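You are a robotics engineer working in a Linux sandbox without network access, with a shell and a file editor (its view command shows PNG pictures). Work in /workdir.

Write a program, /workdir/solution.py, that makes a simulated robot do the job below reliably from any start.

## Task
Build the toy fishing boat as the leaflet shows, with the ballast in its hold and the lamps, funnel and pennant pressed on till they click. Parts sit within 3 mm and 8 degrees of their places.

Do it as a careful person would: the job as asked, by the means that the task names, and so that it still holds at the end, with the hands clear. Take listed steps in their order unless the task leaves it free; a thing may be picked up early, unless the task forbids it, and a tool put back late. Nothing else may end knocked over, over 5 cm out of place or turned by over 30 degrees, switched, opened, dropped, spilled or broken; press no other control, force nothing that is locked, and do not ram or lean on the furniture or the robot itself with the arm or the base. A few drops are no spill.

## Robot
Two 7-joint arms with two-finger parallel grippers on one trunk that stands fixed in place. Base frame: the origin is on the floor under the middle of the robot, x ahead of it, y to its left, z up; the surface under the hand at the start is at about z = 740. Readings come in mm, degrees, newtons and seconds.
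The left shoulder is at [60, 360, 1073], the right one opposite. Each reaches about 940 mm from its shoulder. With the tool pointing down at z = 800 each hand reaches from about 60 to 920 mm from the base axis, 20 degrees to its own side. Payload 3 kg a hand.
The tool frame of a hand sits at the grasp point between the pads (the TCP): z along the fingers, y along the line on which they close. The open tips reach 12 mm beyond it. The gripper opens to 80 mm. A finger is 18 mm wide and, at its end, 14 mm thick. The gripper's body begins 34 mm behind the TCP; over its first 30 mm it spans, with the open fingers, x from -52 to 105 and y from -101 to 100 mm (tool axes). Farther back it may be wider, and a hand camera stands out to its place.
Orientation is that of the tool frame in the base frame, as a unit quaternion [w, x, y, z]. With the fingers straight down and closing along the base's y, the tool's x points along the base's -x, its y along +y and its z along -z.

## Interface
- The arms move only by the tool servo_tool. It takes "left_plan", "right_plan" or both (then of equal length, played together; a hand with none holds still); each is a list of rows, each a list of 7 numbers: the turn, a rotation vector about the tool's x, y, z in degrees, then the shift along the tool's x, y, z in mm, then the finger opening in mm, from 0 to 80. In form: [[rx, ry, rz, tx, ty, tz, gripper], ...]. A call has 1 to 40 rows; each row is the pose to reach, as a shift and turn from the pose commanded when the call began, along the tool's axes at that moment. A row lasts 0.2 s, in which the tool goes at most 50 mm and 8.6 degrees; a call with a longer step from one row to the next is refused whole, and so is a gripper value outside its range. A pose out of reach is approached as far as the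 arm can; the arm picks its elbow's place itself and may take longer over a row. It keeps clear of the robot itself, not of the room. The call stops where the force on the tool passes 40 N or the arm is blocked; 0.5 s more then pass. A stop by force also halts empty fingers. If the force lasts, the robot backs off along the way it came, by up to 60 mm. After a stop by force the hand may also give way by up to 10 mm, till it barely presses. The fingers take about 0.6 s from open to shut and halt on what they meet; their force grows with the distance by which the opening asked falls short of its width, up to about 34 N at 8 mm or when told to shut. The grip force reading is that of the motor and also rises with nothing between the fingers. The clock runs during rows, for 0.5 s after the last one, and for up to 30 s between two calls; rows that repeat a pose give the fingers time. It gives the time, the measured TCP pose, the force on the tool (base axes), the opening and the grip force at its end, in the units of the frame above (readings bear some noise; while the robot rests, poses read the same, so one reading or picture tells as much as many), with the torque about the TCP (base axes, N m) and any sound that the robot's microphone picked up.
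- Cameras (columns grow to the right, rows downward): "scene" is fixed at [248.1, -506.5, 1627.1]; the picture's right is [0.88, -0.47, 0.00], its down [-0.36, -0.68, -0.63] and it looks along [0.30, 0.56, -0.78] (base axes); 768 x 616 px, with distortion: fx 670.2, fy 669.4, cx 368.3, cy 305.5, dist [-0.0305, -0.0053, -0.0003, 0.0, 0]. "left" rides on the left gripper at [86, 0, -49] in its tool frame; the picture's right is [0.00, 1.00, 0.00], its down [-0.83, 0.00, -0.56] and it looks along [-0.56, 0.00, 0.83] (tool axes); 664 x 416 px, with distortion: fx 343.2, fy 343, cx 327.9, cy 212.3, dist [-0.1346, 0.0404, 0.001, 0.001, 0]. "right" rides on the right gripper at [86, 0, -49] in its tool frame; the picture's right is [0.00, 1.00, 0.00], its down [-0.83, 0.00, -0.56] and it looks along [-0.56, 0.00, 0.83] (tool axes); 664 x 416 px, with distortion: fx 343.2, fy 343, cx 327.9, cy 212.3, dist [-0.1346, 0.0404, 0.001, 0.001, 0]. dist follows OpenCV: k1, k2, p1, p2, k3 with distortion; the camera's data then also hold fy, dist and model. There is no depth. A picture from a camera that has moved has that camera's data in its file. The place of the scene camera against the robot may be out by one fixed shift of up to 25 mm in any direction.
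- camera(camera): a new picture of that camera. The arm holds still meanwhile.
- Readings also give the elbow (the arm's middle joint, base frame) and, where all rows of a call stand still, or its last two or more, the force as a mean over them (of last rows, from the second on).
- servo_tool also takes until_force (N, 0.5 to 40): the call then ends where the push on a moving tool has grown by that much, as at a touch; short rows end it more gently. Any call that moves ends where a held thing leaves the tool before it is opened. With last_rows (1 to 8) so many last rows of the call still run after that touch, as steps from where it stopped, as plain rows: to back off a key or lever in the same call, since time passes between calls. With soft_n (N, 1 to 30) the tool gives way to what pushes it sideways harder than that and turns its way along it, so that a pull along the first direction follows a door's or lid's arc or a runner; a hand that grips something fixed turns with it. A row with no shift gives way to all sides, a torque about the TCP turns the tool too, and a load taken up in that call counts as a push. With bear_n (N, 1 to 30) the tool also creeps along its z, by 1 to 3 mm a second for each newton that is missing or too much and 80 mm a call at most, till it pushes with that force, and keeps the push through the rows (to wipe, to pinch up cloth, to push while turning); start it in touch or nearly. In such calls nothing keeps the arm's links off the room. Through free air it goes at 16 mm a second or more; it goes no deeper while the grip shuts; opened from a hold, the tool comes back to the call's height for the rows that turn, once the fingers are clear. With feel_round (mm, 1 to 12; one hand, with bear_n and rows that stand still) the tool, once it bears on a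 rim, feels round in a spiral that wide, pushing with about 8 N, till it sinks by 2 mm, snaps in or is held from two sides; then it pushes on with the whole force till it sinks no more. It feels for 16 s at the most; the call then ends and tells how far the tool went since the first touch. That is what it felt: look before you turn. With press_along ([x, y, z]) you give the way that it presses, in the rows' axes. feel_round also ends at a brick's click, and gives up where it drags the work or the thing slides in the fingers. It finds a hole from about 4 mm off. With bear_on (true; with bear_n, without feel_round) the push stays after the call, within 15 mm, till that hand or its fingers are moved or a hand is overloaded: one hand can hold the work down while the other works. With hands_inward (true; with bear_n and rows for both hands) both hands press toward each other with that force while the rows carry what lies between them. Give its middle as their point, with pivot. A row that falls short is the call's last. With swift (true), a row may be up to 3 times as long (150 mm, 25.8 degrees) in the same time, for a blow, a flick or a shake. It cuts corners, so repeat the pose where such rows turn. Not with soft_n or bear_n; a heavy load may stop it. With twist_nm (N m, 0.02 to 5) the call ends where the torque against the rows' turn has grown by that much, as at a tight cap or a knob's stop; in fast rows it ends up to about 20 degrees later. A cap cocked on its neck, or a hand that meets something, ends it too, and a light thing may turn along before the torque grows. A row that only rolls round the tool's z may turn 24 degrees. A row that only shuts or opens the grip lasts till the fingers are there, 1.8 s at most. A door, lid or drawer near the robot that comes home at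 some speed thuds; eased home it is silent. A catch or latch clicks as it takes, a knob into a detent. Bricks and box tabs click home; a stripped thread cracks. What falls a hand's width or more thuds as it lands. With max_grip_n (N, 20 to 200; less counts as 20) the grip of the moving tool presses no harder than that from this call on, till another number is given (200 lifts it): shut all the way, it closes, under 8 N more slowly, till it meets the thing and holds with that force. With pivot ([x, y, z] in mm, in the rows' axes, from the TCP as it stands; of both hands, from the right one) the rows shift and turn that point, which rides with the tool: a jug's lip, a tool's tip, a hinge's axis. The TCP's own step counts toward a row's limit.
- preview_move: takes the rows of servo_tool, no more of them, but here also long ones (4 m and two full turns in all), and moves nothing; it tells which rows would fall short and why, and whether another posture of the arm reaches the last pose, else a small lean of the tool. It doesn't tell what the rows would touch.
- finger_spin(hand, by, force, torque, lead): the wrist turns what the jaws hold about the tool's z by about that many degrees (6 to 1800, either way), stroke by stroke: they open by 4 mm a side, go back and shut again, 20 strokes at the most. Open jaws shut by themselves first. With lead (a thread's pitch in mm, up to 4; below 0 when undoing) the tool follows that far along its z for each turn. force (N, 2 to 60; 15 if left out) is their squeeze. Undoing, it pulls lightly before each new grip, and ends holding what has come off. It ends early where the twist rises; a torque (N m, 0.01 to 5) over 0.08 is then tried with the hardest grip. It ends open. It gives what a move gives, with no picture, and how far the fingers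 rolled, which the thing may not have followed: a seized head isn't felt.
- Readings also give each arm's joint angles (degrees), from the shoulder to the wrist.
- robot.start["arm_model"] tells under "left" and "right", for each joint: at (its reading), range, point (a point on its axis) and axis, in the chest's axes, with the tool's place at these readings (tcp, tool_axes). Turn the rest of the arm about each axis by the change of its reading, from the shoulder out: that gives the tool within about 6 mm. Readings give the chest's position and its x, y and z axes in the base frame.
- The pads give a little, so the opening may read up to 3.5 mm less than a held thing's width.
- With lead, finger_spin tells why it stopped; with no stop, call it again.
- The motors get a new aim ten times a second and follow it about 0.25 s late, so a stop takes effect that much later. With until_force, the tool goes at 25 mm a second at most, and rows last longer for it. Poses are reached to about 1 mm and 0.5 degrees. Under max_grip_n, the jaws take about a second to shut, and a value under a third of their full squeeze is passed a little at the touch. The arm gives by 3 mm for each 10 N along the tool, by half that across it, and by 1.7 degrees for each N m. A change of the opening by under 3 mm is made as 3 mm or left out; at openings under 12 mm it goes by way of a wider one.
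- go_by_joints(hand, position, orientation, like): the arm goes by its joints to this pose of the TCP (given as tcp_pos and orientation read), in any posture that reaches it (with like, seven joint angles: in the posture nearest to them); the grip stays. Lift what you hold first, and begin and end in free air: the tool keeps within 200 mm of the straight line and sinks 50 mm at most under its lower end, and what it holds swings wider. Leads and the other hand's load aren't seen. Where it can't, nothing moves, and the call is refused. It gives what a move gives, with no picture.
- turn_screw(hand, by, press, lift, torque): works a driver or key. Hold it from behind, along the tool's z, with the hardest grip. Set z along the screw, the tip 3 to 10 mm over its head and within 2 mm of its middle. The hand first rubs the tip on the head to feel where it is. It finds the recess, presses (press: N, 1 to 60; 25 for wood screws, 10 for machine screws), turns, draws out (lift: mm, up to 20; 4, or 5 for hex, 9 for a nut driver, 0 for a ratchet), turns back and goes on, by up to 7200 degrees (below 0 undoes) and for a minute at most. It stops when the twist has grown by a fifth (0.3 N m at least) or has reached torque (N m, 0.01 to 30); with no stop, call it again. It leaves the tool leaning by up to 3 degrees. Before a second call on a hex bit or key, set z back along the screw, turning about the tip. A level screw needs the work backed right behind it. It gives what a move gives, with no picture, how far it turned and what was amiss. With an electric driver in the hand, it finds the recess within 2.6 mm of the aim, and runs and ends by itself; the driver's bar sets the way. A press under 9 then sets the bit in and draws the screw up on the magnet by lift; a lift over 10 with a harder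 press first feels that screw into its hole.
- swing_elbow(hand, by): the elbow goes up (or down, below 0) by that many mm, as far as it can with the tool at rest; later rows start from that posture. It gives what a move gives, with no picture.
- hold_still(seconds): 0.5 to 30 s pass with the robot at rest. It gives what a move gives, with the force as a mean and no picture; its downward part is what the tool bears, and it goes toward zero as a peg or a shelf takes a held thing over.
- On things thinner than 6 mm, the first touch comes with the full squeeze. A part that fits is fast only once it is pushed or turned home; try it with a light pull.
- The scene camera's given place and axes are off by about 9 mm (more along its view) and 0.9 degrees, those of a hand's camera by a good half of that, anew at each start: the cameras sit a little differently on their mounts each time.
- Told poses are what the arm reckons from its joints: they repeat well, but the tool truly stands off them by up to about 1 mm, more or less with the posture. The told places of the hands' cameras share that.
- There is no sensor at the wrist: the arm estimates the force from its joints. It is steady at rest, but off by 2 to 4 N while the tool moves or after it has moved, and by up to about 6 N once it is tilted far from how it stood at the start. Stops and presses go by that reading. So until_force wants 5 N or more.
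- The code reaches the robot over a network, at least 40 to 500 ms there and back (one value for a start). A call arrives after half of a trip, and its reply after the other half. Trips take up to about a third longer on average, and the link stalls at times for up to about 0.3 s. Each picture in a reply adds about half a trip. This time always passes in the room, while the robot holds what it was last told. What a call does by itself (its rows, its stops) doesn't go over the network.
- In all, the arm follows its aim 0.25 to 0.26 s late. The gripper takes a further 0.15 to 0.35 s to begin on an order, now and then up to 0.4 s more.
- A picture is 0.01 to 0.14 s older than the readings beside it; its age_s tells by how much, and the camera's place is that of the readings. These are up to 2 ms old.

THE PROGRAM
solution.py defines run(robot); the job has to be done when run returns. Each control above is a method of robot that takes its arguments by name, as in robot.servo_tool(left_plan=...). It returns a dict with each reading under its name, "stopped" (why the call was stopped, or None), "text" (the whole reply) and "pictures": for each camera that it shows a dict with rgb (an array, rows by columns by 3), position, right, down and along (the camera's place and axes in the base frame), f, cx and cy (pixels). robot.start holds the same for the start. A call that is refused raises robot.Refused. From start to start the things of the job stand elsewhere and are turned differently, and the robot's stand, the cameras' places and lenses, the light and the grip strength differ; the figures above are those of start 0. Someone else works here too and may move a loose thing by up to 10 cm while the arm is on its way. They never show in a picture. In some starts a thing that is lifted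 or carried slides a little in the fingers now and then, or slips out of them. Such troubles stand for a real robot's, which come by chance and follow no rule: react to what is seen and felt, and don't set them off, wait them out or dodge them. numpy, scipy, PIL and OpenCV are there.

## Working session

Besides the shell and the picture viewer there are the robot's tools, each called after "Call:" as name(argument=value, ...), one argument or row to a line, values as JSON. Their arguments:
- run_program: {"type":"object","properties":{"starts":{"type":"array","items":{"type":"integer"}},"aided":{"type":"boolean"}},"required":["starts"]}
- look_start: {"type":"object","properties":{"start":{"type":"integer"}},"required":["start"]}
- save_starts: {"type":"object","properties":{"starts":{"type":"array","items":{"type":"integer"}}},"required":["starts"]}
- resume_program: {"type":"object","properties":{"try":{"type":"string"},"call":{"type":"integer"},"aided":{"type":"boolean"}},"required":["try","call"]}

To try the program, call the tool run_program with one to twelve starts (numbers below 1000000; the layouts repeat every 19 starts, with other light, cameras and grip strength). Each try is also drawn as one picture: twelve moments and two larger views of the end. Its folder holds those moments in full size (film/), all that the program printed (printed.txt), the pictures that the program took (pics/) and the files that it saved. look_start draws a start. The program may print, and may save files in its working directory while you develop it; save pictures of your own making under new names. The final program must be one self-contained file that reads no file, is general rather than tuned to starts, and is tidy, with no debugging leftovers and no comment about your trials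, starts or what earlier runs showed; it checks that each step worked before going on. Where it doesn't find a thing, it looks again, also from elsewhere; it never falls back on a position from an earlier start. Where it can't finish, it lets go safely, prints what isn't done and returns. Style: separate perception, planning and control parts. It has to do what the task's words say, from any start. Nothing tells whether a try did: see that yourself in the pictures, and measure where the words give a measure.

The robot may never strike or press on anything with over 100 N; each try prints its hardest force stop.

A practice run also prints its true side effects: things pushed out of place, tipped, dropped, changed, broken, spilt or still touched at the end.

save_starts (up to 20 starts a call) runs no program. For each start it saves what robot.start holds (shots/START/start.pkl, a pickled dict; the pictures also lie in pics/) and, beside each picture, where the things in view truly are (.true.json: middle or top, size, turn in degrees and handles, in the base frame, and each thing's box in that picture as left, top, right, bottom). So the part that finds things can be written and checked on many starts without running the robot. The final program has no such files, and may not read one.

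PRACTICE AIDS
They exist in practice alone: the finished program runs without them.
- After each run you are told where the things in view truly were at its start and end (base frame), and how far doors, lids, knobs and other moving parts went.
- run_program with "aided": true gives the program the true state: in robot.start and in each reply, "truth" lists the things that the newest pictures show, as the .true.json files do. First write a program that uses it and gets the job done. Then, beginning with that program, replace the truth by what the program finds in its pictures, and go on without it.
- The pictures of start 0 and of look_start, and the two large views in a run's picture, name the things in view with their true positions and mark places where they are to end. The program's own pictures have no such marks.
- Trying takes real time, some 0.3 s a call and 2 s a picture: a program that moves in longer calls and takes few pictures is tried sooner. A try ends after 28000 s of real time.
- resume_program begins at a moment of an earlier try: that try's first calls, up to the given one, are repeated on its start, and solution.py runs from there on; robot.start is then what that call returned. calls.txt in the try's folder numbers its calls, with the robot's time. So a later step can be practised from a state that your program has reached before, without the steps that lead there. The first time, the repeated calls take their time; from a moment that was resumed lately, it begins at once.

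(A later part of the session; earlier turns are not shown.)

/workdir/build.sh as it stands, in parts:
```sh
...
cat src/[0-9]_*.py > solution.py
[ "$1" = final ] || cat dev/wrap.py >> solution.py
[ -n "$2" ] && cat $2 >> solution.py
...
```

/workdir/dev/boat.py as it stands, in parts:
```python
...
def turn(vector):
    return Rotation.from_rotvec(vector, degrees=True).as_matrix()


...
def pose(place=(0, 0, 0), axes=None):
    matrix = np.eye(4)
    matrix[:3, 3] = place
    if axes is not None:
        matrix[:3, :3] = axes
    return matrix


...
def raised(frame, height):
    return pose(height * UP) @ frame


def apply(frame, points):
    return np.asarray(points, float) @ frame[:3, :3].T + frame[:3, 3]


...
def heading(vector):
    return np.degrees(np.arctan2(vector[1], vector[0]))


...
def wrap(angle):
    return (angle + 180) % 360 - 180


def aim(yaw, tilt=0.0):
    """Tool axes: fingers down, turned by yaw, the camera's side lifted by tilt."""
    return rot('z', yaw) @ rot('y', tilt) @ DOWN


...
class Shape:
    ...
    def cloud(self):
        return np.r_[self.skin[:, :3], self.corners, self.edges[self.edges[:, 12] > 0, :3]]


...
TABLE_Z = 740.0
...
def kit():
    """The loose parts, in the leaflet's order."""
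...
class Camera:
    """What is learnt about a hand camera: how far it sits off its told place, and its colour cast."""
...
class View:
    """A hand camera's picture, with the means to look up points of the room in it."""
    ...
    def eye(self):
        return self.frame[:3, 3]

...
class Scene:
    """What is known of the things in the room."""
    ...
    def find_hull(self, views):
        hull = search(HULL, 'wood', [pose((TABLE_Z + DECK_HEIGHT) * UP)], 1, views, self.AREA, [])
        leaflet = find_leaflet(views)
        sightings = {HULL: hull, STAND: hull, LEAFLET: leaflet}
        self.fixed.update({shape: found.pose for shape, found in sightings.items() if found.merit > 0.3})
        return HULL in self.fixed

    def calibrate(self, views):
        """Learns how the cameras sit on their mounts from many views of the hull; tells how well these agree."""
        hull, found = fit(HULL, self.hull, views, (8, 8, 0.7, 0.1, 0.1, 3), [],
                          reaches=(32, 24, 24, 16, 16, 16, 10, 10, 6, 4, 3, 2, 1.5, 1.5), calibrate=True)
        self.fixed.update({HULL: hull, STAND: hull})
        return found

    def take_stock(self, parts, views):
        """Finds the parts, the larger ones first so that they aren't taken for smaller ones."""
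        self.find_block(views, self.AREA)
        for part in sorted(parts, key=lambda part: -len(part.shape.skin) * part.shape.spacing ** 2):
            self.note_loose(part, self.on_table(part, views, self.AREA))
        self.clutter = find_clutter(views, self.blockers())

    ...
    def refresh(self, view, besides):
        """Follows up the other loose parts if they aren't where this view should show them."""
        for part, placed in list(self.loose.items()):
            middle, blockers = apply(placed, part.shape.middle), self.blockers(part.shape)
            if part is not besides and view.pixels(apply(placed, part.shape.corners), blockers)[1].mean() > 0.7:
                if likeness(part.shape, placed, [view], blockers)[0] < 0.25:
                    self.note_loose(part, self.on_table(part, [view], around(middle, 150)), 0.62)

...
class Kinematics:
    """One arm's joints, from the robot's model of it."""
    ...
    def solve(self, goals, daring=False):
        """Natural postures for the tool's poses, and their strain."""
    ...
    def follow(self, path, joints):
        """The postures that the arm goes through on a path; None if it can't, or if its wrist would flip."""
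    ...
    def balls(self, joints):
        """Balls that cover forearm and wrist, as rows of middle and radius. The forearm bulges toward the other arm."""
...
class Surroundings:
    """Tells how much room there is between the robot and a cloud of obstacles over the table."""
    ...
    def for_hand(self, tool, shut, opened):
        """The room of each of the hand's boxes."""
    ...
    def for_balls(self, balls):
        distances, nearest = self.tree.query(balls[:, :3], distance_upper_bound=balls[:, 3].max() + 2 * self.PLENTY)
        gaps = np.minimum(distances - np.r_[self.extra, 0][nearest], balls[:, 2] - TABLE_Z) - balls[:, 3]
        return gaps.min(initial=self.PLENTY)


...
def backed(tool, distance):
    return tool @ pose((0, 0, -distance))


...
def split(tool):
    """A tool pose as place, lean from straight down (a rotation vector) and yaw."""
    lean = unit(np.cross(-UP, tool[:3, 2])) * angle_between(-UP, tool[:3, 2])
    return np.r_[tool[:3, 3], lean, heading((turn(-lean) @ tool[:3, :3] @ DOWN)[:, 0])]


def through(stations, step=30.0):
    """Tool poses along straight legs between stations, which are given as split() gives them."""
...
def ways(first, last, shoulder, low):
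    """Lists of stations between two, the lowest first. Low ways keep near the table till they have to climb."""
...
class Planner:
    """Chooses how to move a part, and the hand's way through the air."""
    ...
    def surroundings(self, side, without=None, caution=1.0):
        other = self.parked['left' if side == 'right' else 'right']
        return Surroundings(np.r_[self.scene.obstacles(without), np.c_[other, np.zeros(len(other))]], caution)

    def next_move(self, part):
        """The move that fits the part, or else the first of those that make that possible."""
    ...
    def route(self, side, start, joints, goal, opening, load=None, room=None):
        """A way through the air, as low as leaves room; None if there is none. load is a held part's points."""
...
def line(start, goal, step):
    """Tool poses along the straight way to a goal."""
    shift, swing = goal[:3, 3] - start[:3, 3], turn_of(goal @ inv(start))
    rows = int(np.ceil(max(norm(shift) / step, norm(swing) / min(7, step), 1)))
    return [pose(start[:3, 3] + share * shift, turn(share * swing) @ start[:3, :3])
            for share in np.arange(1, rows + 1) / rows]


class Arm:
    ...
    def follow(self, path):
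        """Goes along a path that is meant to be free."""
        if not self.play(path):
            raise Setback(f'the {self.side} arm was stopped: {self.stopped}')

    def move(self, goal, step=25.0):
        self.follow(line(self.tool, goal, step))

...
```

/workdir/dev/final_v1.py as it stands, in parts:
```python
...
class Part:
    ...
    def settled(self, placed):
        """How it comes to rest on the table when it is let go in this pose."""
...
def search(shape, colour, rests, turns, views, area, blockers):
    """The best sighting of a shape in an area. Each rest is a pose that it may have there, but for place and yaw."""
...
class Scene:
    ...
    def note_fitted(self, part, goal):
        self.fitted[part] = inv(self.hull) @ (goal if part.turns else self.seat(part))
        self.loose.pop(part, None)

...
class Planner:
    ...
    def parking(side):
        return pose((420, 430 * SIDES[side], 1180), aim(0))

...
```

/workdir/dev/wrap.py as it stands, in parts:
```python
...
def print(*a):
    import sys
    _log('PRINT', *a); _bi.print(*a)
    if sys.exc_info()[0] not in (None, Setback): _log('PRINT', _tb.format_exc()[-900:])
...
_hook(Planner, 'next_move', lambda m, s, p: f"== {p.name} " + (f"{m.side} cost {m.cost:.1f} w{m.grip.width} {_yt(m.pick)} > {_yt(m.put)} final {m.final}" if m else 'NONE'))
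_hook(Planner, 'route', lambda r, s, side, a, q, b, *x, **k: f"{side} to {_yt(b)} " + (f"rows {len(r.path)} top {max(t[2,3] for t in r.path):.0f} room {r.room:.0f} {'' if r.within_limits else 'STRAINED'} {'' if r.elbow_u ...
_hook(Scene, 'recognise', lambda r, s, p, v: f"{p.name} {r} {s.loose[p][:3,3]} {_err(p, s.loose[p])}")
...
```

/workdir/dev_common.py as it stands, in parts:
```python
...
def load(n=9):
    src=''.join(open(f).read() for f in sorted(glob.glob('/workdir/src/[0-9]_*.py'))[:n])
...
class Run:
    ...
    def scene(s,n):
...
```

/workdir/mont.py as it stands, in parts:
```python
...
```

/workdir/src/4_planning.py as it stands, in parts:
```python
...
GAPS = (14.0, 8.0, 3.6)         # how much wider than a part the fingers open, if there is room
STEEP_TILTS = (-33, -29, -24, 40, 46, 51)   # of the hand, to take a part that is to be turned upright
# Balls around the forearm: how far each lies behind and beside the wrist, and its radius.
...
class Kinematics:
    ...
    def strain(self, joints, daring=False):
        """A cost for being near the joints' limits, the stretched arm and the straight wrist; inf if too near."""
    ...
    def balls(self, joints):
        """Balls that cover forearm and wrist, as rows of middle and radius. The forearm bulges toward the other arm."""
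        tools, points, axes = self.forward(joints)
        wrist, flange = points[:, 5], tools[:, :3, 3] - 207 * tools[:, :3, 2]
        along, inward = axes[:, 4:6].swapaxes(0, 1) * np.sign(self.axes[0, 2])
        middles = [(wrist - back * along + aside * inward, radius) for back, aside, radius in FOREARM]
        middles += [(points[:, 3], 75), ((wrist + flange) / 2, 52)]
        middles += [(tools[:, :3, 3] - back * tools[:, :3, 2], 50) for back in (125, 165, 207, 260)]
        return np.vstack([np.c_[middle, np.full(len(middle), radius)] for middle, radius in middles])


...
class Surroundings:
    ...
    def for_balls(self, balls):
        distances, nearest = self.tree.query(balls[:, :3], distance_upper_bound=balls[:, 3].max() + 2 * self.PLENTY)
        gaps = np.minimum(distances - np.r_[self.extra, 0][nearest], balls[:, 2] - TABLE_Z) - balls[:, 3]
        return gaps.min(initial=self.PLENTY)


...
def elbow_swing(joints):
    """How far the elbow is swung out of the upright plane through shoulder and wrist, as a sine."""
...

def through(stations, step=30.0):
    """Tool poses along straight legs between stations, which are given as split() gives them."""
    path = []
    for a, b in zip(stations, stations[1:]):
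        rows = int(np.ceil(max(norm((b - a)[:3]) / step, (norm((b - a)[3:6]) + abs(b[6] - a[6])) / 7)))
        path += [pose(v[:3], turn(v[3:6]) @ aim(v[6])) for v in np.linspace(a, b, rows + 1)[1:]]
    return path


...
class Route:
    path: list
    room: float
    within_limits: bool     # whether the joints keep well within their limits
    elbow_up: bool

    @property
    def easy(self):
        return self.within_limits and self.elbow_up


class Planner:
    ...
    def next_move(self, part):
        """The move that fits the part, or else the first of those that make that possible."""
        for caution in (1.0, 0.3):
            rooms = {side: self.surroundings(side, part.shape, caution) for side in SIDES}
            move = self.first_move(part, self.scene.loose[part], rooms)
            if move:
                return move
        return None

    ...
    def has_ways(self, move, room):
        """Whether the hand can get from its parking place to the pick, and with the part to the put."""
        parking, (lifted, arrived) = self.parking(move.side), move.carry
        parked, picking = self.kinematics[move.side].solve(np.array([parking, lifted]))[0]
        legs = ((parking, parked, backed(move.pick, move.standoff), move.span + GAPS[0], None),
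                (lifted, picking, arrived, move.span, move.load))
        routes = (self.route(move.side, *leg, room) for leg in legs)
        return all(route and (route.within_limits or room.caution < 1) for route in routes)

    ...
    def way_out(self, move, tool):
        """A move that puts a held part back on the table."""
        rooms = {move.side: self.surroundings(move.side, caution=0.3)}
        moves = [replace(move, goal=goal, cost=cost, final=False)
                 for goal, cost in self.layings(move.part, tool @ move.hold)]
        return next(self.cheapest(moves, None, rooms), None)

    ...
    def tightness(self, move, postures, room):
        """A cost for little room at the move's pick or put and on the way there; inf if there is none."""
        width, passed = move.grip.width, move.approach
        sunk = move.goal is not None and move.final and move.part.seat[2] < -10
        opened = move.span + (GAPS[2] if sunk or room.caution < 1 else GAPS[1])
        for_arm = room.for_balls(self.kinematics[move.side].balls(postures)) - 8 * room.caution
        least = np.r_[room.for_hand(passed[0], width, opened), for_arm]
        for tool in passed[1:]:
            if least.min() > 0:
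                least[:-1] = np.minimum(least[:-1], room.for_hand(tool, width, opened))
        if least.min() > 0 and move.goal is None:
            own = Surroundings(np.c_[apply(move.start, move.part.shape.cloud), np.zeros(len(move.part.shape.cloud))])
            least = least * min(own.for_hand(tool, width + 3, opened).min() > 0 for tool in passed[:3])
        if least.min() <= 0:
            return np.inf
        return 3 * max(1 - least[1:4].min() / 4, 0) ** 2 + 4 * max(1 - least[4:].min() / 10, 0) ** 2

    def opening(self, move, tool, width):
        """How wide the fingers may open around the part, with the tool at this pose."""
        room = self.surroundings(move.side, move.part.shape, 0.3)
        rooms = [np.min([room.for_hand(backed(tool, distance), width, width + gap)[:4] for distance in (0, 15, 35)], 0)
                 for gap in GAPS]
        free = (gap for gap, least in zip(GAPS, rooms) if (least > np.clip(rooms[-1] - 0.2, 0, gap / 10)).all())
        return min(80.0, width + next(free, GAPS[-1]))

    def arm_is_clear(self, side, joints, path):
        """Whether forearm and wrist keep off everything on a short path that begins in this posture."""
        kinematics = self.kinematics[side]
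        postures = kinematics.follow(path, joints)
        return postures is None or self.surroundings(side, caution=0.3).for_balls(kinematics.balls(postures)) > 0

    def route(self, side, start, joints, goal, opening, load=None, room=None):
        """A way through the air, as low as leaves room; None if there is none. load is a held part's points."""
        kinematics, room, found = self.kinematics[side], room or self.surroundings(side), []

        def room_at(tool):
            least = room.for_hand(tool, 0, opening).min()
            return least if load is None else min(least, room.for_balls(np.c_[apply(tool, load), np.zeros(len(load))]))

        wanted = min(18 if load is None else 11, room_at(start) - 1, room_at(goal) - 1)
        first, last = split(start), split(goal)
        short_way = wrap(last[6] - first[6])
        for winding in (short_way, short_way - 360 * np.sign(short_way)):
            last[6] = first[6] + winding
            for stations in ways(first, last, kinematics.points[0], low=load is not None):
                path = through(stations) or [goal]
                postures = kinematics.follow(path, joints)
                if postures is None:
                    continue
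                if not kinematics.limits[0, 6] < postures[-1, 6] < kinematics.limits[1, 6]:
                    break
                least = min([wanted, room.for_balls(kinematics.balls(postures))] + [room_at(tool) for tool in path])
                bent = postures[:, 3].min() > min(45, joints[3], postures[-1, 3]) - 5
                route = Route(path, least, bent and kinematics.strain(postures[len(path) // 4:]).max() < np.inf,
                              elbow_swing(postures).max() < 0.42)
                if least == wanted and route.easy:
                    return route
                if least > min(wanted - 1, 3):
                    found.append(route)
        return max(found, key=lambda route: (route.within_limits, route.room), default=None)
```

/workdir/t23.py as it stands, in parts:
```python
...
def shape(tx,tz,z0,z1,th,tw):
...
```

```bash
cd /workdir; cat > t55.py <<'E'
from dev_common import *
B=load(); R=Run(B,'041_start1010'); sc=R.scene(57)
s0=pickle.load(open('shots/1010/start.pkl','rb')); chest=B.pose(s0['chest position'],np.array(s0['chest axes']).T)
pl=B.Planner({s:B.Kinematics(s0['arm_model'][s],chest) for s in B.SIDES},sc); p=R.K['starboard lamp']
P=[q for q in pickle.load(open(R.dir+'/paths.pkl','rb')) if q['call']==60][0]
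start,joints,goal=P['tool'],P['joints'],P['path'][-1]
load_=B.apply(np.linalg.inv(B.raised(start,-20))@sc.loose[p],p.shape.cloud[::7]); del sc.loose[p]
room=pl.surroundings('right'); kin=pl.kinematics['right']
mast=R.K['mast']; print('mast',sc.loose[mast][:3,3])
mroom=B.Surroundings(np.c_[B.apply(sc.loose[mast],mast.shape.cloud),np.zeros(len(mast.shape.cloud))])
def at(t,r=room): return min(r.for_hand(t,0,12.9).min(), np.min(r.for_balls(np.c_[B.apply(t,load_),np.zeros(len(load_))])))
print('ends',at(start),at(goal))
first,last=B.split(start),B.split(goal); last[6]=first[6]+B.wrap(last[6]-first[6])
for st in B.ways(first,last,kin.points[0],True):
    path=B.through(st); q=kin.follow(path,joints)
    if q is None: print('nofollow'); continue
    fine=[t for a,b in zip([start]+path,path) for t in B.line(a,b,4)]
    print(len(path),'top',round(max(t[2,3] for t in path)),'coarse',round(min(at(t) for t in path),1),'arm',round(np.min(room.for_balls(kin.balls(q))),1),'fine',round(min(at(t) for t in fine),1),'mast coarse',round(min(mroom.for_hand(t,0,12.9).min() for t in path),1),'mast fine',round(min(mroom.for_hand(t,0,12.9).min() for t in fine),1))
E
python3 t55.py
```

```text
mast [ 730.73 -277.13  747.99]
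ends 3.846566657105182 19.4570908201066
22 top 778 coarse -5.0 arm 2.7 fine -5.0 mast coarse -5.0 mast fine -5.0
23 top 798 coarse -3.0 arm 14.3 fine -3.0 mast coarse -3.0 mast fine -3.0
25 top 818 coarse -3.0 arm 25.0 fine -3.0 mast coarse -3.0 mast fine -3.0
27 top 848 coarse -2.5 arm 25.0 fine -2.5 mast coarse -2.5 mast fine -2.5
27 top 813 coarse -3.0 arm 21.1 fine -3.0 mast coarse -3.0 mast fine -3.0
29 top 888 coarse 2.5 arm 25.0 fine 2.4 mast coarse 2.5 mast fine 2.4
33 top 858 coarse -2.5 arm 25.0 fine -2.5 mast coarse -2.5 mast fine -2.5
33 top 928 coarse 5.1 arm 25.0 fine 3.6 mast coarse 21.4 mast fine 21.3
39 top 978 coarse 7.3 arm 25.0 fine 3.6 mast coarse 15.8 mast fine 15.0
nofollow
nofollow
nofollow
39 top 898 coarse 7.1 arm 25.0 fine 3.6 mast coarse 14.8 mast fine 13.3
```

```bash
cd /workdir; sed -n 40,80p dev_common.py; cat t32.py | head -30; cat runs/040_start1010/pics/095_left.json; sed -n 1,110p src/3_perception.py
```

```text
        s.cams={}; F=[f[:-4] for f in sorted(glob.glob(s.dir+'/pics/*.png'),key=lambda f:int(f.split('/')[-1].split('_')[0])) if '/000_' not in f]; s.F=dict(zip(s.P,F[-len(s.P):]))
        for p in s.P.values(): s.cams[p['side']]=B.Camera(p['error'],p['cast'])
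    def view(s,n):
        p=s.P[n]; j=json.load(open(s.F[n]+'.json')); j['rgb']=cv2.imread(s.F[n]+'.png')[...,::-1].copy()
        return s.B.View(j,s.cams[p['side']],p['width'])
    def scene(s,n):
        B=s.B; p=s.P[n]; sc=B.Scene(); sc.fixed={k:p[m] for k,m in((B.HULL,'hull'),(B.BLOCK,'block'),(B.LEAFLET,'leaflet')) if p[m] is not None}
        sc.fixed[B.STAND]=p["hull"]
        sc.loose={s.K[k]:T for k,T in p['loose'].items()}; sc.fitted={s.K[k]:T for k,T in p['fitted'].items()}; return sc
# survey regression
from dev_common import *
B=load()
for name in sys.argv[1:]:
    R=Run(B,name); calls=list(R.P)[:14]
    if len(R.P)<15: continue
    V=[R.view(c) for c in calls]; last=R.scene(list(R.P)[14]); sc=B.Scene(); sc.fixed={k:v for k,v in last.fixed.items() if k is not B.BLOCK}
    truth={}
    for c in calls: truth.update(R.P[c]['truth'])
    t=time.time(); K=list(R.K.values()); sc.take_stock(K,V); out=[]
    for p in K:
        tt=truth.get(NAMES.get(p.name,p.name))
        if p not in sc.loose: out.append(p.name+' MISSED')
        elif tt:
            e=np.linalg.norm(B.apply(sc.loose[p],p.shape.middle)-tt['centre']); a=B.angle_between(sc.loose[p][:3,2],B.UP)-tt['tilt']
            if e>4 or abs(a)>8: out.append(f'{p.name} off {e:.0f} {a:.0f}')
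    print(name,len(truth),out,f'{time.time()-t:.0f}s',flush=True)
{"position": [262.6, -336.3, 847.6], "right": [-0.0321, 0.9995, 0.0022], "down": [0.4482, 0.0124, 0.8939], "along": [0.8933, 0.0298, -0.4484], "f": 343.2, "cx": 327.9, "cy": 212.3, "fy": 343.0, "dist": [-0.1346, 0.0404, 0.001, 0.001, 0], "model": "radial", "age_s": 0.063}# ======================================================================================
# Perception
# ======================================================================================

HULL, STAND, BLOCK, LEAFLET, PAGE = hull_shape(), stand_shape(), block_shape(), leaflet_shape(), page_shape()
BALLAST_IN_HOLD = ballast_shape('black')
COLOUR_RANGES = np.array(list(PALETTE.values()), np.float32)
NEIGHBOURS = np.array([(x, y, 0) for x, y in product((0, -1, 1), repeat=2)], float)
SURE = 0.5      # the least merit of a sighting that is believed
CAMERA_MOUNT = pose((85.9, 0, -48.8), rot('y', -34.22) @ rot('z', 90))


def finger_shape(opening):
    """Both fingers in the tool's frame; their edges are those of the pads that the hand's camera sees best."""
    fingers = Shape(1.5)
    for side in (-1, 1):
        def section(inner, outer, z):
            return rectangle(18, outer - inner, z, (0, side * (opening + inner + outer) / 2))
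        for rings in ([section(1.4, 16, -9), section(1.4, 14, 10)], [section(14, 42, -40), section(1.4, 16, -9)]):
            fingers.solids += Shape(50.0).add(rings, 'black', edges=False).solids
        inner, outer = side * opening / 2, side * (opening / 2 + 9.3)
        fingers.outline(np.array([(9, inner, 9.6), (9, outer, 9.6), (9, outer, -5.6), (9, inner, -5.6)]), (1, 0, 0))
    fingers.edges = fingers.edges[abs(fingers.edges[:, 1]) > opening / 2 + 1.5]
    return fingers


@dataclass(eq=False)
class Camera:
    """What is learnt about a hand camera: how far it sits off its told place, and its colour cast."""
    error: np.ndarray = field(default_factory=lambda: np.zeros(6))
    cast: np.ndarray = None


class View:
    """A hand camera's picture, with the means to look up points of the room in it."""

    def __init__(self, picture, camera, opening):
        u, _, vt = np.linalg.svd(np.array([picture['right'], picture['down'], picture['along']]).T)
        self.camera, self.told = camera, pose(picture['position'], u @ vt)
        self.tool = self.told @ inv(CAMERA_MOUNT)
        self.rgb = np.asarray(picture['rgb'], np.uint8)
        self.size = np.array(self.rgb.shape[1::-1])
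        self.focus = np.array([picture['f'], picture.get('fy', picture['f'])])
        self.centre = np.array([picture['cx'], picture['cy']])
        self.lens = picture.get('dist', (0, 0, 0, 0, 0))
        self.hand = finger_shape(opening)
        self.fingers = moved_solids(self.tool, self.hand.solids)
        self.light = cv2.GaussianBlur(255 * (self.rgb.astype(np.float32) / 255) ** 2.2, (0, 0), 0.6)
        self.tones = self._against_table()

    def _against_table(self):
        """Each pixel's hue, saturation and brightness, measured against the table around it."""
        red, green, blue = np.log(cv2.GaussianBlur(self.rgb.astype(np.float32), (0, 0), 0.8) + 16).transpose(2, 0, 1)
        tones = np.dstack([red - green, blue - green, (red + green + blue) / 3])
        coarse = cv2.resize(tones, None, fx=0.125, fy=0.125, interpolation=cv2.INTER_AREA)
        clear_rows = int(0.72 * len(coarse))
        if self.camera.cast is None:
            casts = coarse[:clear_rows, :, :2].reshape(-1, 2)
            self.camera.cast = casts[cKDTree(casts).query_ball_point(casts, 0.015, return_length=True).argmax()]
        grey = norm(coarse[..., :2] - self.camera.cast, axis=2) < 0.03
        grey[clear_rows:] = False
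        usual = np.r_[self.camera.cast, np.median(coarse[grey, 2] if grey.any() else coarse[..., 2])]
        grey = (grey & (abs(coarse[..., 2] - usual[2]) < 0.3)).astype(np.float32)[..., None]
        share = cv2.GaussianBlur(grey, (0, 0), 7)[..., None]
        local = cv2.GaussianBlur((coarse - usual) * grey, (0, 0), 7) / (share + 0.05)
        tones -= cv2.resize((local + usual).astype(np.float32), tuple(self.size))
        return np.dstack([np.degrees(np.arctan2(tones[..., 1], tones[..., 0])), np.hypot(tones[..., 0], tones[..., 1]),
                          tones[..., 2]]).astype(np.float16)

    def match(self, pixels, colours):
        """How well the pixels fit the colours (indices into the palette), from 0 to 1."""
        column, row = np.moveaxis(np.clip(np.rint(pixels), 0, self.size - 1).astype(int), -1, 0)
        hue, saturation, brightness = np.moveaxis(self.tones[row, column].astype(np.float32), -1, 0)
        (hue_low, hue_high), (low, high), (dark, bright) = np.moveaxis(COLOUR_RANGES[colours], (-2, -1), (0, 1))
        hue_span = hue_high - hue_low
        hue_margin = np.where(hue_span < 360, hue_span / 2 - abs(wrap(hue - (hue_low + hue_high) / 2)), 99)
        margins = (hue_margin / 10, (saturation - low) / (0.6 * abs(low)), (high - saturation) / (0.6 * high),
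                   (brightness - dark) / 0.2, (bright - brightness) / 0.2)
        return np.clip(0.5 + np.min(margins, 0), 0, 1)

    @property
    def frame(self):
        return self.told @ twist(self.camera.error)

    @property
    def eye(self):
        return self.frame[:3, 3]

    def project(self, local):
        """The pixels of points in the camera's frame, and which of them are in the picture."""
        depth = np.maximum(local[..., 2], 1)
        x, y = local[..., 0] / depth, local[..., 1] / depth
        r2 = np.minimum(x * x + y * y, 4)
        k1, k2, p1, p2, k3 = self.lens
        scale = 1 + r2 * (k1 + r2 * (k2 + r2 * k3))
        bent = np.stack([x * scale + 2 * p1 * x * y + p2 * (r2 + 2 * x * x),
                         y * scale + p1 * (r2 + 2 * y * y) + 2 * p2 * x * y], -1)
        pixels = bent * self.focus + self.centre
        return pixels, (depth > 20) & (r2 < 2.3) & (pixels > 4).all(-1) & (pixels < self.size - 5).all(-1)

    def pixels(self, points, blockers=None):
        """The pixels of points in the room, and which of them show."""
        pixels, shown = self.project(apply(inv(self.frame), points))
        if blockers is not None:
            shown[shown] = ~hidden(self.fingers + blockers, self.eye, points[shown], -1.0)
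        return pixels, shown

    def nearest_edges(self, pixels, normals, reach, wooden):
        """How far along each normal the likeliest edge lies, in pixels, and how distinct it is."""
        steps = np.arange(-reach - 1, reach + 1.01, 0.5)
```

```bash
cd /workdir; python3 mont.py v/f1010.png 2 0.9 runs/040_start1010/film/03_138s.png runs/040_start1010/film/04_216s.png; python3 mont.py v/s1010.png 4 0.5 $(ls runs/040_start1010/pics/0[0-4][0-9]_{left,right}.png | grep -v 000_ | sort)
```

```text
(no output)
```

View /workdir/v/f1010.png

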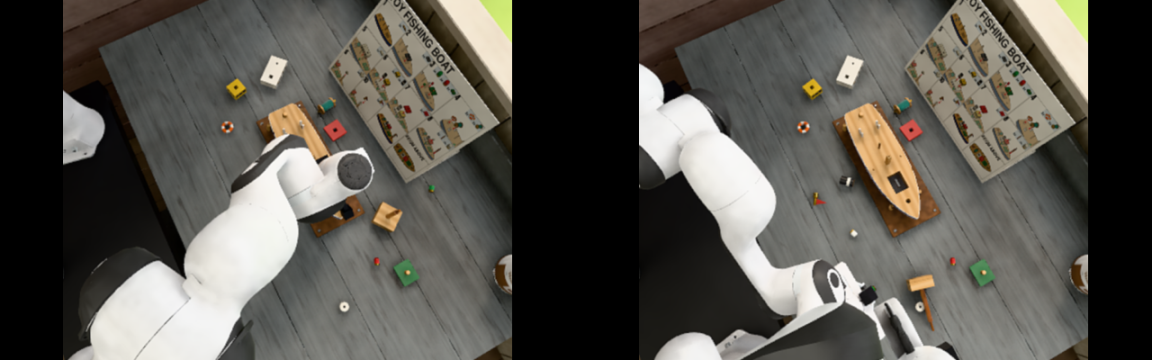

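```bash
cd /workdir; cat > t56.py <<'E'
from dev_common import *
B=load(); d='runs/040_start1010/pics/'
F=[f[:-4] for f in sorted(glob.glob(d+'*.png'),key=lambda f:int(f.split('/')[-1].split('_')[0])) if '/000_' not in f]
cams={'left':B.Camera(),'right':B.Camera()}
def view(f,w=80):
    j=json.load(open(f+'.json')); j['rgb']=cv2.imread(f+'.png')[...,::-1].copy(); return B.View(j,cams[f.split('_')[-1]],w)
def yt(T): return f"{T[:3,3].round(1)} y{B.heading(-T[:3,0]):.0f} t{np.degrees(np.arcsin(T[2,0])):.0f}"
K=B.kit(); KK={p.name:p for p in K}; sc=B.Scene()
V=[view(f) for f in F[:8]]; print(sc.find_hull(V)); V+=[view(f) for f in F[8:14]]; print(sc.calibrate(V)); sc.take_stock(K,V)
def show():
    print('block',sc.fixed.get(B.BLOCK,np.eye(4))[:3,3], 'mast', sc.loose.get(KK['mast'],np.eye(4))[:3,3],sc.loose.get(KK['mast'],np.eye(4))[:3,2])
for p,T in sc.loose.items(): print(p.name,B.apply(T,p.shape.middle),T[2,2].round(1))
show()
for f,w,part in zip(F[14:23],(20,20,6,6,10,28,28,28,28),('ballast','ballast',None,None,None,'starboard lamp','starboard lamp','starboard lamp','starboard lamp')):
    v=view(f,w); print(f[-9:],yt(v.tool))
    if part:
        if part!='ballast': sc.loose.pop(KK['ballast'],None)
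        sc.refresh(v,KK[part]); show()
    if f.endswith('076_right'): pickle.dump(dict(fixed={n:sc.fixed.get(getattr(B,n)) for n in ('HULL','STAND','BLOCK','LEAFLET')},loose={p.name:T for p,T in sc.loose.items()},clutter=sc.clutter),open('dev/sc1010.pkl','wb'))
E
python3 t56.py
```

```text
True
0.8206139810134385
deck house [654.57 259.56 752.12] 1.0
hatch cover [ 702.4  -429.47  751.49] 1.0
net drum [741.31  87.44 755.  ] 1.0
wheelhouse [529.26 259.16 752.97] 1.0
roof [729.32  11.74 744.38] 1.0
ballast [ 525.74 -331.99  750.08] 1.0
mast [ 730.37 -277.11  808.99] 1.0
funnel [492.46 -42.   751.93] 0.0
lifebuoy [452.52 164.46 744.97] 1.0
lookout tub [ 511.87 -428.8   747.  ] 1.0
pennant [403.17 -52.69 744.73] -0.2
starboard lamp [ 887.08 -265.9   747.  ] -0.0
port lamp [ 647.27 -367.7   746.98] -0.0
roof lamp [ 444.72 -180.48  747.01] -0.0
block [ 730.1  -277.26  739.96] mast [ 730.35 -277.11  747.99] [0. 0. 1.]
052_right [ 545.4 -320.4  867.6] y-154 t-12
block [ 730.1  -277.26  739.96] mast [ 730.35 -277.11  747.99] [0. 0. 1.]
055_right [ 533.1 -328.1  797.9] y-153 t-12
block [ 730.1  -277.26  739.96] mast [ 730.35 -277.11  747.99] [0. 0. 1.]
063_right [ 610.  -118.1  843. ] y90 t-12
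065_right [ 609.9 -118.   826.8] y90 t-12
071_right [ 610.3 -128.5  846.4] y90 t-12
074_right [ 875.5 -284.9  804.9] y57 t-28
block [ 730.1  -277.26  739.96] mast [ 730.35 -277.11  747.99] [0. 0. 1.]
076_right [ 881.8 -276.1  787.2] y60 t-28
block [ 730.1  -277.26  739.96] mast [ 730.35 -277.11  747.99] [0. 0. 1.]
/095_left [ 361.3 -333.1  846.8] y2 t-29
block [ 730.1  -277.26  739.96] mast [ 730.35 -277.11  747.99] [0. 0. 1.]
/098_left [ 397.7 -336.3  785.9] y4 t-29
block [ 730.1  -277.26  739.96] mast [ 730.35 -277.11  747.99] [0. 0. 1.]
```

```bash
cd /workdir; cat > t57.py <<'E'
from dev_common import *
B=load(); D=pickle.load(open('dev/sc1010.pkl','rb')); KK={p.name:p for p in B.kit()}
sc=B.Scene(); sc.fixed={getattr(B,n):T for n,T in D['fixed'].items()}; sc.loose={KK[n]:T for n,T in D['loose'].items()}; sc.clutter=D['clutter']
s0=pickle.load(open('shots/1010/start.pkl','rb')); chest=B.pose(s0['chest position'],np.array(s0['chest axes']).T)
pl=B.Planner({s:B.Kinematics(s0['arm_model'][s],chest) for s in B.SIDES},sc); p=KK['starboard lamp']
def yt(T): return f"{T[:3,3].round(1)} y{B.heading(-T[:3,0]):.0f} t{np.degrees(np.arcsin(T[2,0])):.0f}"
t=time.time(); m=pl.next_move(p); print(m.side,m.standoff,yt(m.pick),yt(B.backed(m.pick,m.standoff)),'>',yt(m.put),f'{time.time()-t:.1f}s')
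kin=pl.kinematics[m.side]; mast=KK['mast']
mroom=B.Surroundings(np.c_[B.apply(sc.loose[mast],mast.shape.cloud),np.zeros(len(mast.shape.cloud))])
a,b=m.carry; q=kin.solve(a[None],True)[0][0]; del sc.loose[p]; room=pl.surroundings(m.side)
print('room at start',room.for_hand(a,0,13).min().round(1))
t=time.time(); r=pl.route(m.side,a,q,b,13,m.load); print(f'{time.time()-t:.2f}s')
fine=[t for x,y in zip([a]+r.path,r.path) for t in B.line(x,y,4)]
print('rows',len(r.path),'top',round(max(t[2,3] for t in r.path)),'room',round(r.room,1),'mast',round(min(mroom.for_hand(t,0,13).min() for t in fine),1))
E
python3 t57.py
```

```text
right 55.0 [ 889.6 -263.3  756.3] y56 t-28 [ 875.2 -284.8  804.9] y56 t-28 > [ 411.4 -329.9  756.3] y-179 t-28 6.5s
room at start -5.4
0.13s
rows 26 top 776 room -6.4 mast -5.0
```

```bash
cd /workdir; cat ed.py; cp -r src dev/src_v1; python3 - <<'E'
f='src/4_planning.py'; s=open(f).read()
def sub(a,b):
    global s
    assert s.count(a)==1,(s.count(a),a); s=s.replace(a,b)
sub('''        """Balls that cover forearm and wrist, as rows of middle and radius. The forearm bulges toward the other arm."""''',
    '''        """For each posture, balls (middle, radius) around forearm and wrist. The forearm bulges toward the other arm."""''')
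sub('''        return np.vstack([np.c_[middle, np.full(len(middle), radius)] for middle, radius in middles])''',
    '''        return np.stack([np.c_[middle, np.full(len(middle), radius)] for middle, radius in middles], 1)''')
sub('''        distances, nearest = self.tree.query(balls[:, :3], distance_upper_bound=balls[:, 3].max() + 2 * self.PLENTY)
        gaps = np.minimum(distances - np.r_[self.extra, 0][nearest], balls[:, 2] - TABLE_Z) - balls[:, 3]
        return gaps.min(initial=self.PLENTY)
''','''        """The room of a set of balls, or of each of several sets."""
        middles, radii = balls[..., :3], balls[..., 3]
        distances, nearest = self.tree.query(middles, distance_upper_bound=radii.max() + 2 * self.PLENTY)
        gaps = np.minimum(distances - np.r_[self.extra, 0][nearest], middles[..., 2] - TABLE_Z) - radii
        return gaps.min(-1, initial=self.PLENTY)
''')
sub('''def through(stations, step=30.0):
    """Tool poses along straight legs between stations, which are given as split() gives them."""
    path = []
    for a, b in zip(stations, stations[1:]):
        rows = int(np.ceil(max(norm((b - a)[:3]) / step, (norm((b - a)[3:6]) + abs(b[6] - a[6])) / 7)))
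        path += [pose(v[:3], turn(v[3:6]) @ aim(v[6])) for v in np.linspace(a, b, rows + 1)[1:]]
    return path
''','''def through(stations, step=30.0):
    """Tool poses, two to a step, along straight legs between stations that are given as split() gives them."""
    path = []
    for a, b in zip(stations, stations[1:]):
        steps = int(np.ceil(max(norm((b - a)[:3]) / step, (norm((b - a)[3:6]) + abs(b[6] - a[6])) / 7)))
        path += [pose(v[:3], turn(v[3:6]) @ aim(v[6])) for v in np.linspace(a, b, 2 * steps + 1)[1:]]
    return path
''')
sub('''    room: float
    within_limits''','''    lack: float             # how much less room it leaves than is wanted
    within_limits''')
sub('''STEEP_TILTS =''','''CAUTIONS = (1.0, 0.3)           # the share of the extra room around the leaflet and clutter that is kept, by choice
STEEP_TILTS =''')
sub('''        for caution in (1.0, 0.3):
            rooms''','''        for caution in CAUTIONS:
            rooms''')
sub('''        routes = (self.route(move.side, *leg, room) for leg in legs)''','''        routes = (self.route_in(room, move.side, *leg) for leg in legs)''')
sub('''room.for_balls(self.kinematics[move.side].balls(postures)) - 8''','''room.for_balls(self.kinematics[move.side].balls(postures)).min() - 8''')
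sub('''        postures = kinematics.follow(path, joints)
        return postures is None or self.surroundings(side, caution=0.3).for_balls(kinematics.balls(postures)) > 0
''','''        postures, room = kinematics.follow(path, joints), self.surroundings(side, caution=CAUTIONS[-1])
        return postures is None or room.for_balls(kinematics.balls(postures)).min() > 0
''')
sub('self.surroundings(move.side, caution=0.3)','self.surroundings(move.side, caution=CAUTIONS[-1])')
sub('self.surroundings(move.side, move.part.shape, 0.3)','self.surroundings(move.side, move.part.shape, CAUTIONS[-1])')
s=s[:s.index('    def route(self, side')]+'''    def route(self, side, start, joints, goal, opening, load=None):
        """A way through the air, with full caution if there is one; None if there is none at all."""
        rooms = (self.surroundings(side, caution=caution) for caution in CAUTIONS)
        return next(filter(None, (self.route_in(room, side, start, joints, goal, opening, load) for room in rooms)), None)

    def route_in(self, room, side, start, joints, goal, opening, load):
        """A way as low as leaves room; None if there is none. load is a held part's points."""
        kinematics, ends, found = self.kinematics[side], np.array([start, goal]), []

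        def room_at(tool):
            least = room.for_hand(tool, 0, opening).min()
            return least if load is None else min(least, room.for_balls(np.c_[apply(tool, load), np.zeros(len(load))]))

        def wanted_at(tools):
            """The room to keep. Only over a tight end is it as little as there, and it grows with the way from it."""
            away = norm(np.array(tools)[:, None, :2, 3] - ends[:, :2, 3], axis=2)
            return np.minimum((at_ends + away / 8).min(1), 18 if load is None else 11)

        at_ends = np.array([room_at(end) - 1 for end in ends])
        if at_ends.min() < 0 and room.caution == 1:
            return None
        first, last = split(start), split(goal)
        short_way = wrap(last[6] - first[6])
        for winding in (short_way, short_way - 360 * np.sign(short_way)):
            last[6] = first[6] + winding
            for stations in ways(first, last, kinematics.points[0], low=load is not None):
                passed = through(stations) or [goal, goal]
                path = passed[1::2]
                postures = kinematics.follow(path, joints)
                if postures is None:
                    continue
                if not kinematics.limits[0, 6] < postures[-1, 6] < kinematics.limits[1, 6]:
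                    break
                for_arm, wanted = room.for_balls(kinematics.balls(postures)).repeat(2), wanted_at(passed)
                rooms = np.minimum(for_arm, [room_at(tool) for tool in passed])
                bent = postures[:, 3].min() > min(45, joints[3], postures[-1, 3]) - 5
                route = Route(path, (wanted - rooms).max(initial=0),
                              bent and kinematics.strain(postures[len(path) // 4:]).max() < np.inf,
                              elbow_swing(postures).max() < 0.42)
                if route.easy and not route.lack:
                    return route
                if (rooms > np.minimum(wanted - 1, 3)).all():
                    found.append(route)
        return max(found, key=lambda route: (route.within_limits, -route.lack), default=None)


'''
open(f,'w').write(s)
w=open('dev/wrap.py').read(); w=w.replace("room {r.room:.0f}","lack {r.lack:.0f}"); open('dev/wrap.py','w').write(w)
E
tail -c 200 dev/src_v1/4_planning.py | cat -A | tail -4; awk 'length>120{print FILENAME": "FNR": "length}' src/*.py; grep -n "for_balls\|\.balls(\|through(" src/*.py; sed -i "s/'room',round(r.room,1)/'lack',round(r.lack,1)/" t57.py; python3 t57.py; cat t24.py
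```

```text
def sub(f,a,b,n=1):
    import glob
    f=glob.glob(f'/workdir/src/{f}_*.py')[0] if isinstance(f,int) else f
    s=open(f).read(); assert s.count(a)>=1,(f,a); assert n==0 or s.count(a)==n,(f,a,s.count(a)); open(f,'w').write(s.replace(a,b))
def between(f,a,b,new):
    import glob
    f=glob.glob(f'/workdir/src/{f}_*.py')[0] if isinstance(f,int) else f
    s=open(f).read(); assert s.count(a)==1,(f,a,s.count(a)); i=s.index(a); j=s.index(b,i+1) if b else len(s); open(f,'w').write(s[:i]+new+s[j:])
       return route$
                if least > min(wanted - 1, 3):$
                    found.append(route)$
        return max(found, key=lambda route: (route.within_limits, route.room), default=None)$
src/4_planning.py: 79: 121
src/4_planning.py: 514: 122
src/4_planning.py:121:    def for_balls(self, balls):
src/4_planning.py:245:def through(stations, step=30.0):
src/4_planning.py:485:        for_arm = room.for_balls(self.kinematics[move.side].balls(postures)).min() - 8 * room.caution
src/4_planning.py:509:        return postures is None or room.for_balls(kinematics.balls(postures)).min() > 0
src/4_planning.py:522:            return least if load is None else min(least, room.for_balls(np.c_[apply(tool, load), np.zeros(len(load))]))
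src/4_planning.py:537:                passed = through(stations) or [goal, goal]
src/4_planning.py:544:                for_arm, wanted = room.for_balls(kinematics.balls(postures)).repeat(2), wanted_at(passed)
right 55.0 [ 889.6 -263.3  756.3] y56 t-28 [ 875.2 -284.8  804.9] y56 t-28 > [ 411.4 -329.9  756.3] y-179 t-28 9.7s
room at start -5.4
1.40s
rows 43 top 976 lack 0.0 mast 15.6
# replay next_move at a picture of a run
from dev_common import *
B=load(); R=Run(B,sys.argv[1]); c=max(k for k in R.P if k<=int(sys.argv[2])); sc=R.scene(c); st=int(sys.argv[1].split('start')[1])%19
s0=pickle.load(open(f'shots/{st}/start.pkl','rb')); chest=B.pose(s0['chest position'],np.array(s0['chest axes']).T)
pl=B.Planner({s:B.Kinematics(s0['arm_model'][s],chest) for s in B.SIDES},sc); p=R.K[sys.argv[3]]
def yt(T): return f"{T[:3,3].round()} y{B.heading(-T[:3,0]):.0f} t{np.degrees(np.arcsin(T[2,0])):.0f}"
f=pl.route
def route(side,a,q,b,*x,**k):
    t=time.time(); r=f(side,a,q,b,*x,**k); print(' ',yt(b),r and (len(r.path),round(r.room),r.within_limits,r.elbow_up,pl.kinematics[side].follow(r.path,q)[:,5].min().round()),f'{time.time()-t:.1f}s'); return r
pl.route=route; m=pl.next_move(p); print(m.side,m.cost,yt(m.pick),yt(m.put))
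```

```bash
cd /workdir; nproc; python3 - <<'E'
from ed import sub
sub(4,'''"""For each posture, balls (middle, radius) around forearm and wrist. The forearm bulges toward the other arm."""''','''"""For each posture, balls (middle, radius) over forearm and wrist. The forearm bulges toward the other arm."""''')
sub(4,'''        rooms = (self.surroundings(side, caution=caution) for caution in CAUTIONS)
        return next(filter(None, (self.route_in(room, side, start, joints, goal, opening, load) for room in rooms)), None)
''','''        routes = (self.route_in(self.surroundings(side, caution=caution), side, start, joints, goal, opening, load)
                  for caution in CAUTIONS)
        return next(filter(None, routes), None)
''')
E
awk 'length>120{print FILENAME": "FNR": "length}' src/*.py
cat > t58.py <<'E'
# old against new planner on every move of a logged run
from dev_common import *
import re, importlib.util
def mod(path,name):
    sp=importlib.util.spec_from_file_location(name,path); m=importlib.util.module_from_spec(sp); sys.modules[name]=m; sp.loader.exec_module(m); return m
sys.dont_write_bytecode=True
name=sys.argv[1]; st=int(name.split('start')[1])%19
s0=pickle.load(open(f'shots/{st}/start.pkl','rb'))
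Bs={'old':mod('dev/final_v1.py','old'),'new':mod('dev/new.py','new')}; Rs={k:Run(B,name) for k,B in Bs.items()}
moves=[(int(l.split()[0]),re.search(r'== (.*?) (left|right|NONE)',l).group(1)) for l in open(Rs['old'].dir+'/log.txt') if 'next_move' in l]
for call,pn in moves:
    c=min([k for k in Rs['old'].P if k>call],default=None)
    if c is None: continue
    out={}
    for k,B in Bs.items():
        R=Rs[k]; sc=R.scene(c); p=R.K[pn]
        if p not in sc.loose: break
        chest=B.pose(s0['chest position'],np.array(s0['chest axes']).T)
        pl=B.Planner({s:B.Kinematics(s0['arm_model'][s],chest) for s in B.SIDES},sc)
        t=time.time(); m=pl.next_move(p); t=time.time()-t
        if m is None: out[k]=dict(cost=None,t=t); continue
        kin=pl.kinematics[m.side]; park=pl.parking(m.side); a,b=m.carry; res=[]
        legs=[(park,B.backed(m.pick,m.standoff),m.span+14,None),(a,b,m.span,m.load),(B.backed(m.put,55),park,m.span+8,None)]
        for i,(x,y,w,ld) in enumerate(legs):
            if i==1: del sc.loose[p]
            if i==2:
                if m.final: sc.note_fitted(p,m.goal)
                else: sc.loose[p]=p.settled(m.goal)
            q=kin.solve(x[None],True)[0][0]; r=pl.route(m.side,x,q,y,w,ld)
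            if r is None: res.append(None); continue
            room=pl.surroundings(m.side,caution=0.3)
            fine=[t for u,v in zip([x]+r.path,r.path) for t in B.line(u,v,6)]
            rooms=np.array([room.for_hand(t,0,w).min() for t in fine]); far=np.array([min(np.linalg.norm((t-e)[:2,3]) for e in (x,y))>60 for t in fine])
            res.append((len(r.path),round(float(rooms.min()),1),round(float(rooms[far].min(initial=25)),1),int(r.easy)))
        out[k]=dict(cost=round(m.cost,1),t=round(t,1),res=res)
    if len(out)==2: print(json.dumps([name,call,pn,out['old'],out['new']]),flush=True)
E
cat src/[0-9]_*.py > dev/new.py; ls -d runs/03[678]_* | sed 's#runs/##' > dev/names.txt; wc -l dev/names.txt; time (cat dev/names.txt | xargs -P $(nproc) -I{} sh -c 'python3 t58.py {} > dev/cmp_{}.txt 2>&1'); cat dev/cmp_*.txt | wc -l
```

```text
2
20 dev/names.txt
Still running in the background as job /tmp/bash_jobs.1000/abb7eb38605f (pid 11420).
```

```bash
cd /workdir; wc -l dev/cmp_*.txt | tail -25
```

```text
   27 dev/cmp_036_start29.txt
   25 dev/cmp_036_start30.txt
   24 dev/cmp_036_start31.txt
   26 dev/cmp_036_start32.txt
   25 dev/cmp_036_start33.txt
   24 dev/cmp_036_start34.txt
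   29 dev/cmp_037_start35.txt
   27 dev/cmp_037_start36.txt
   23 dev/cmp_037_start38.txt
   22 dev/cmp_037_start39.txt
   23 dev/cmp_037_start40.txt
   27 dev/cmp_037_start41.txt
   25 dev/cmp_037_start42.txt
   24 dev/cmp_037_start43.txt
   24 dev/cmp_038_start44.txt
   12 dev/cmp_038_start45.txt
    0 dev/cmp_038_start46.txt
  387 total
```

```bash
cd /workdir; cat > t59.py <<'E'
import json,glob,numpy as np
rows=[]
for f in sorted(glob.glob('dev/cmp_*.txt')):
    for l in open(f):
        try: rows.append(json.loads(l))
        except Exception: print(f,l[:150].rstrip())
print(len(rows),'moves')
for k,n in((3,'old'),(4,'new')):
    res=[x for r in rows if r[k]['cost'] is not None for x in r[k]['res']]
    ok=np.array([x for x in res if x])
    print(n,'no move',sum(r[k]['cost'] is None for r in rows),'no route',sum(x is None for x in res),'rows',ok[:,0].mean().round(1),'not easy',int((ok[:,3]==0).sum()),'min room',np.sort(ok[:,1])[:8],'min far room',np.sort(ok[:,2])[:10],'time',round(np.mean([r[k]['t'] for r in rows]),2),max(r[k]['t'] for r in rows))
for r in rows:
    o,n=r[3],r[4]
    if o['cost']!=n['cost'] or n['cost'] is None or any(x is None or x[2]<7 or x[1]<2 for x in n['res']): print(r[0],r[1],r[2],o,n)
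E
python3 t59.py
```

```text
509 moves
old no move 0 no route 0 rows 28.1 not easy 4 min room [2.2 3.1 3.2 5.  6.  6.9 6.9 7.6] min far room [ 3.1  6.7  6.9  6.9 10.1 10.1 10.2 10.4 10.8 11. ] time 2.39 67.7
new no move 0 no route 0 rows 28.1 not easy 4 min room [2.2 3.2 5.  6.  7.6 7.9 7.9 9.2] min far room [11.  11.2 11.4 11.4 11.4 11.6 12.1 12.2 12.8 12.9] time 2.92 70.9
```

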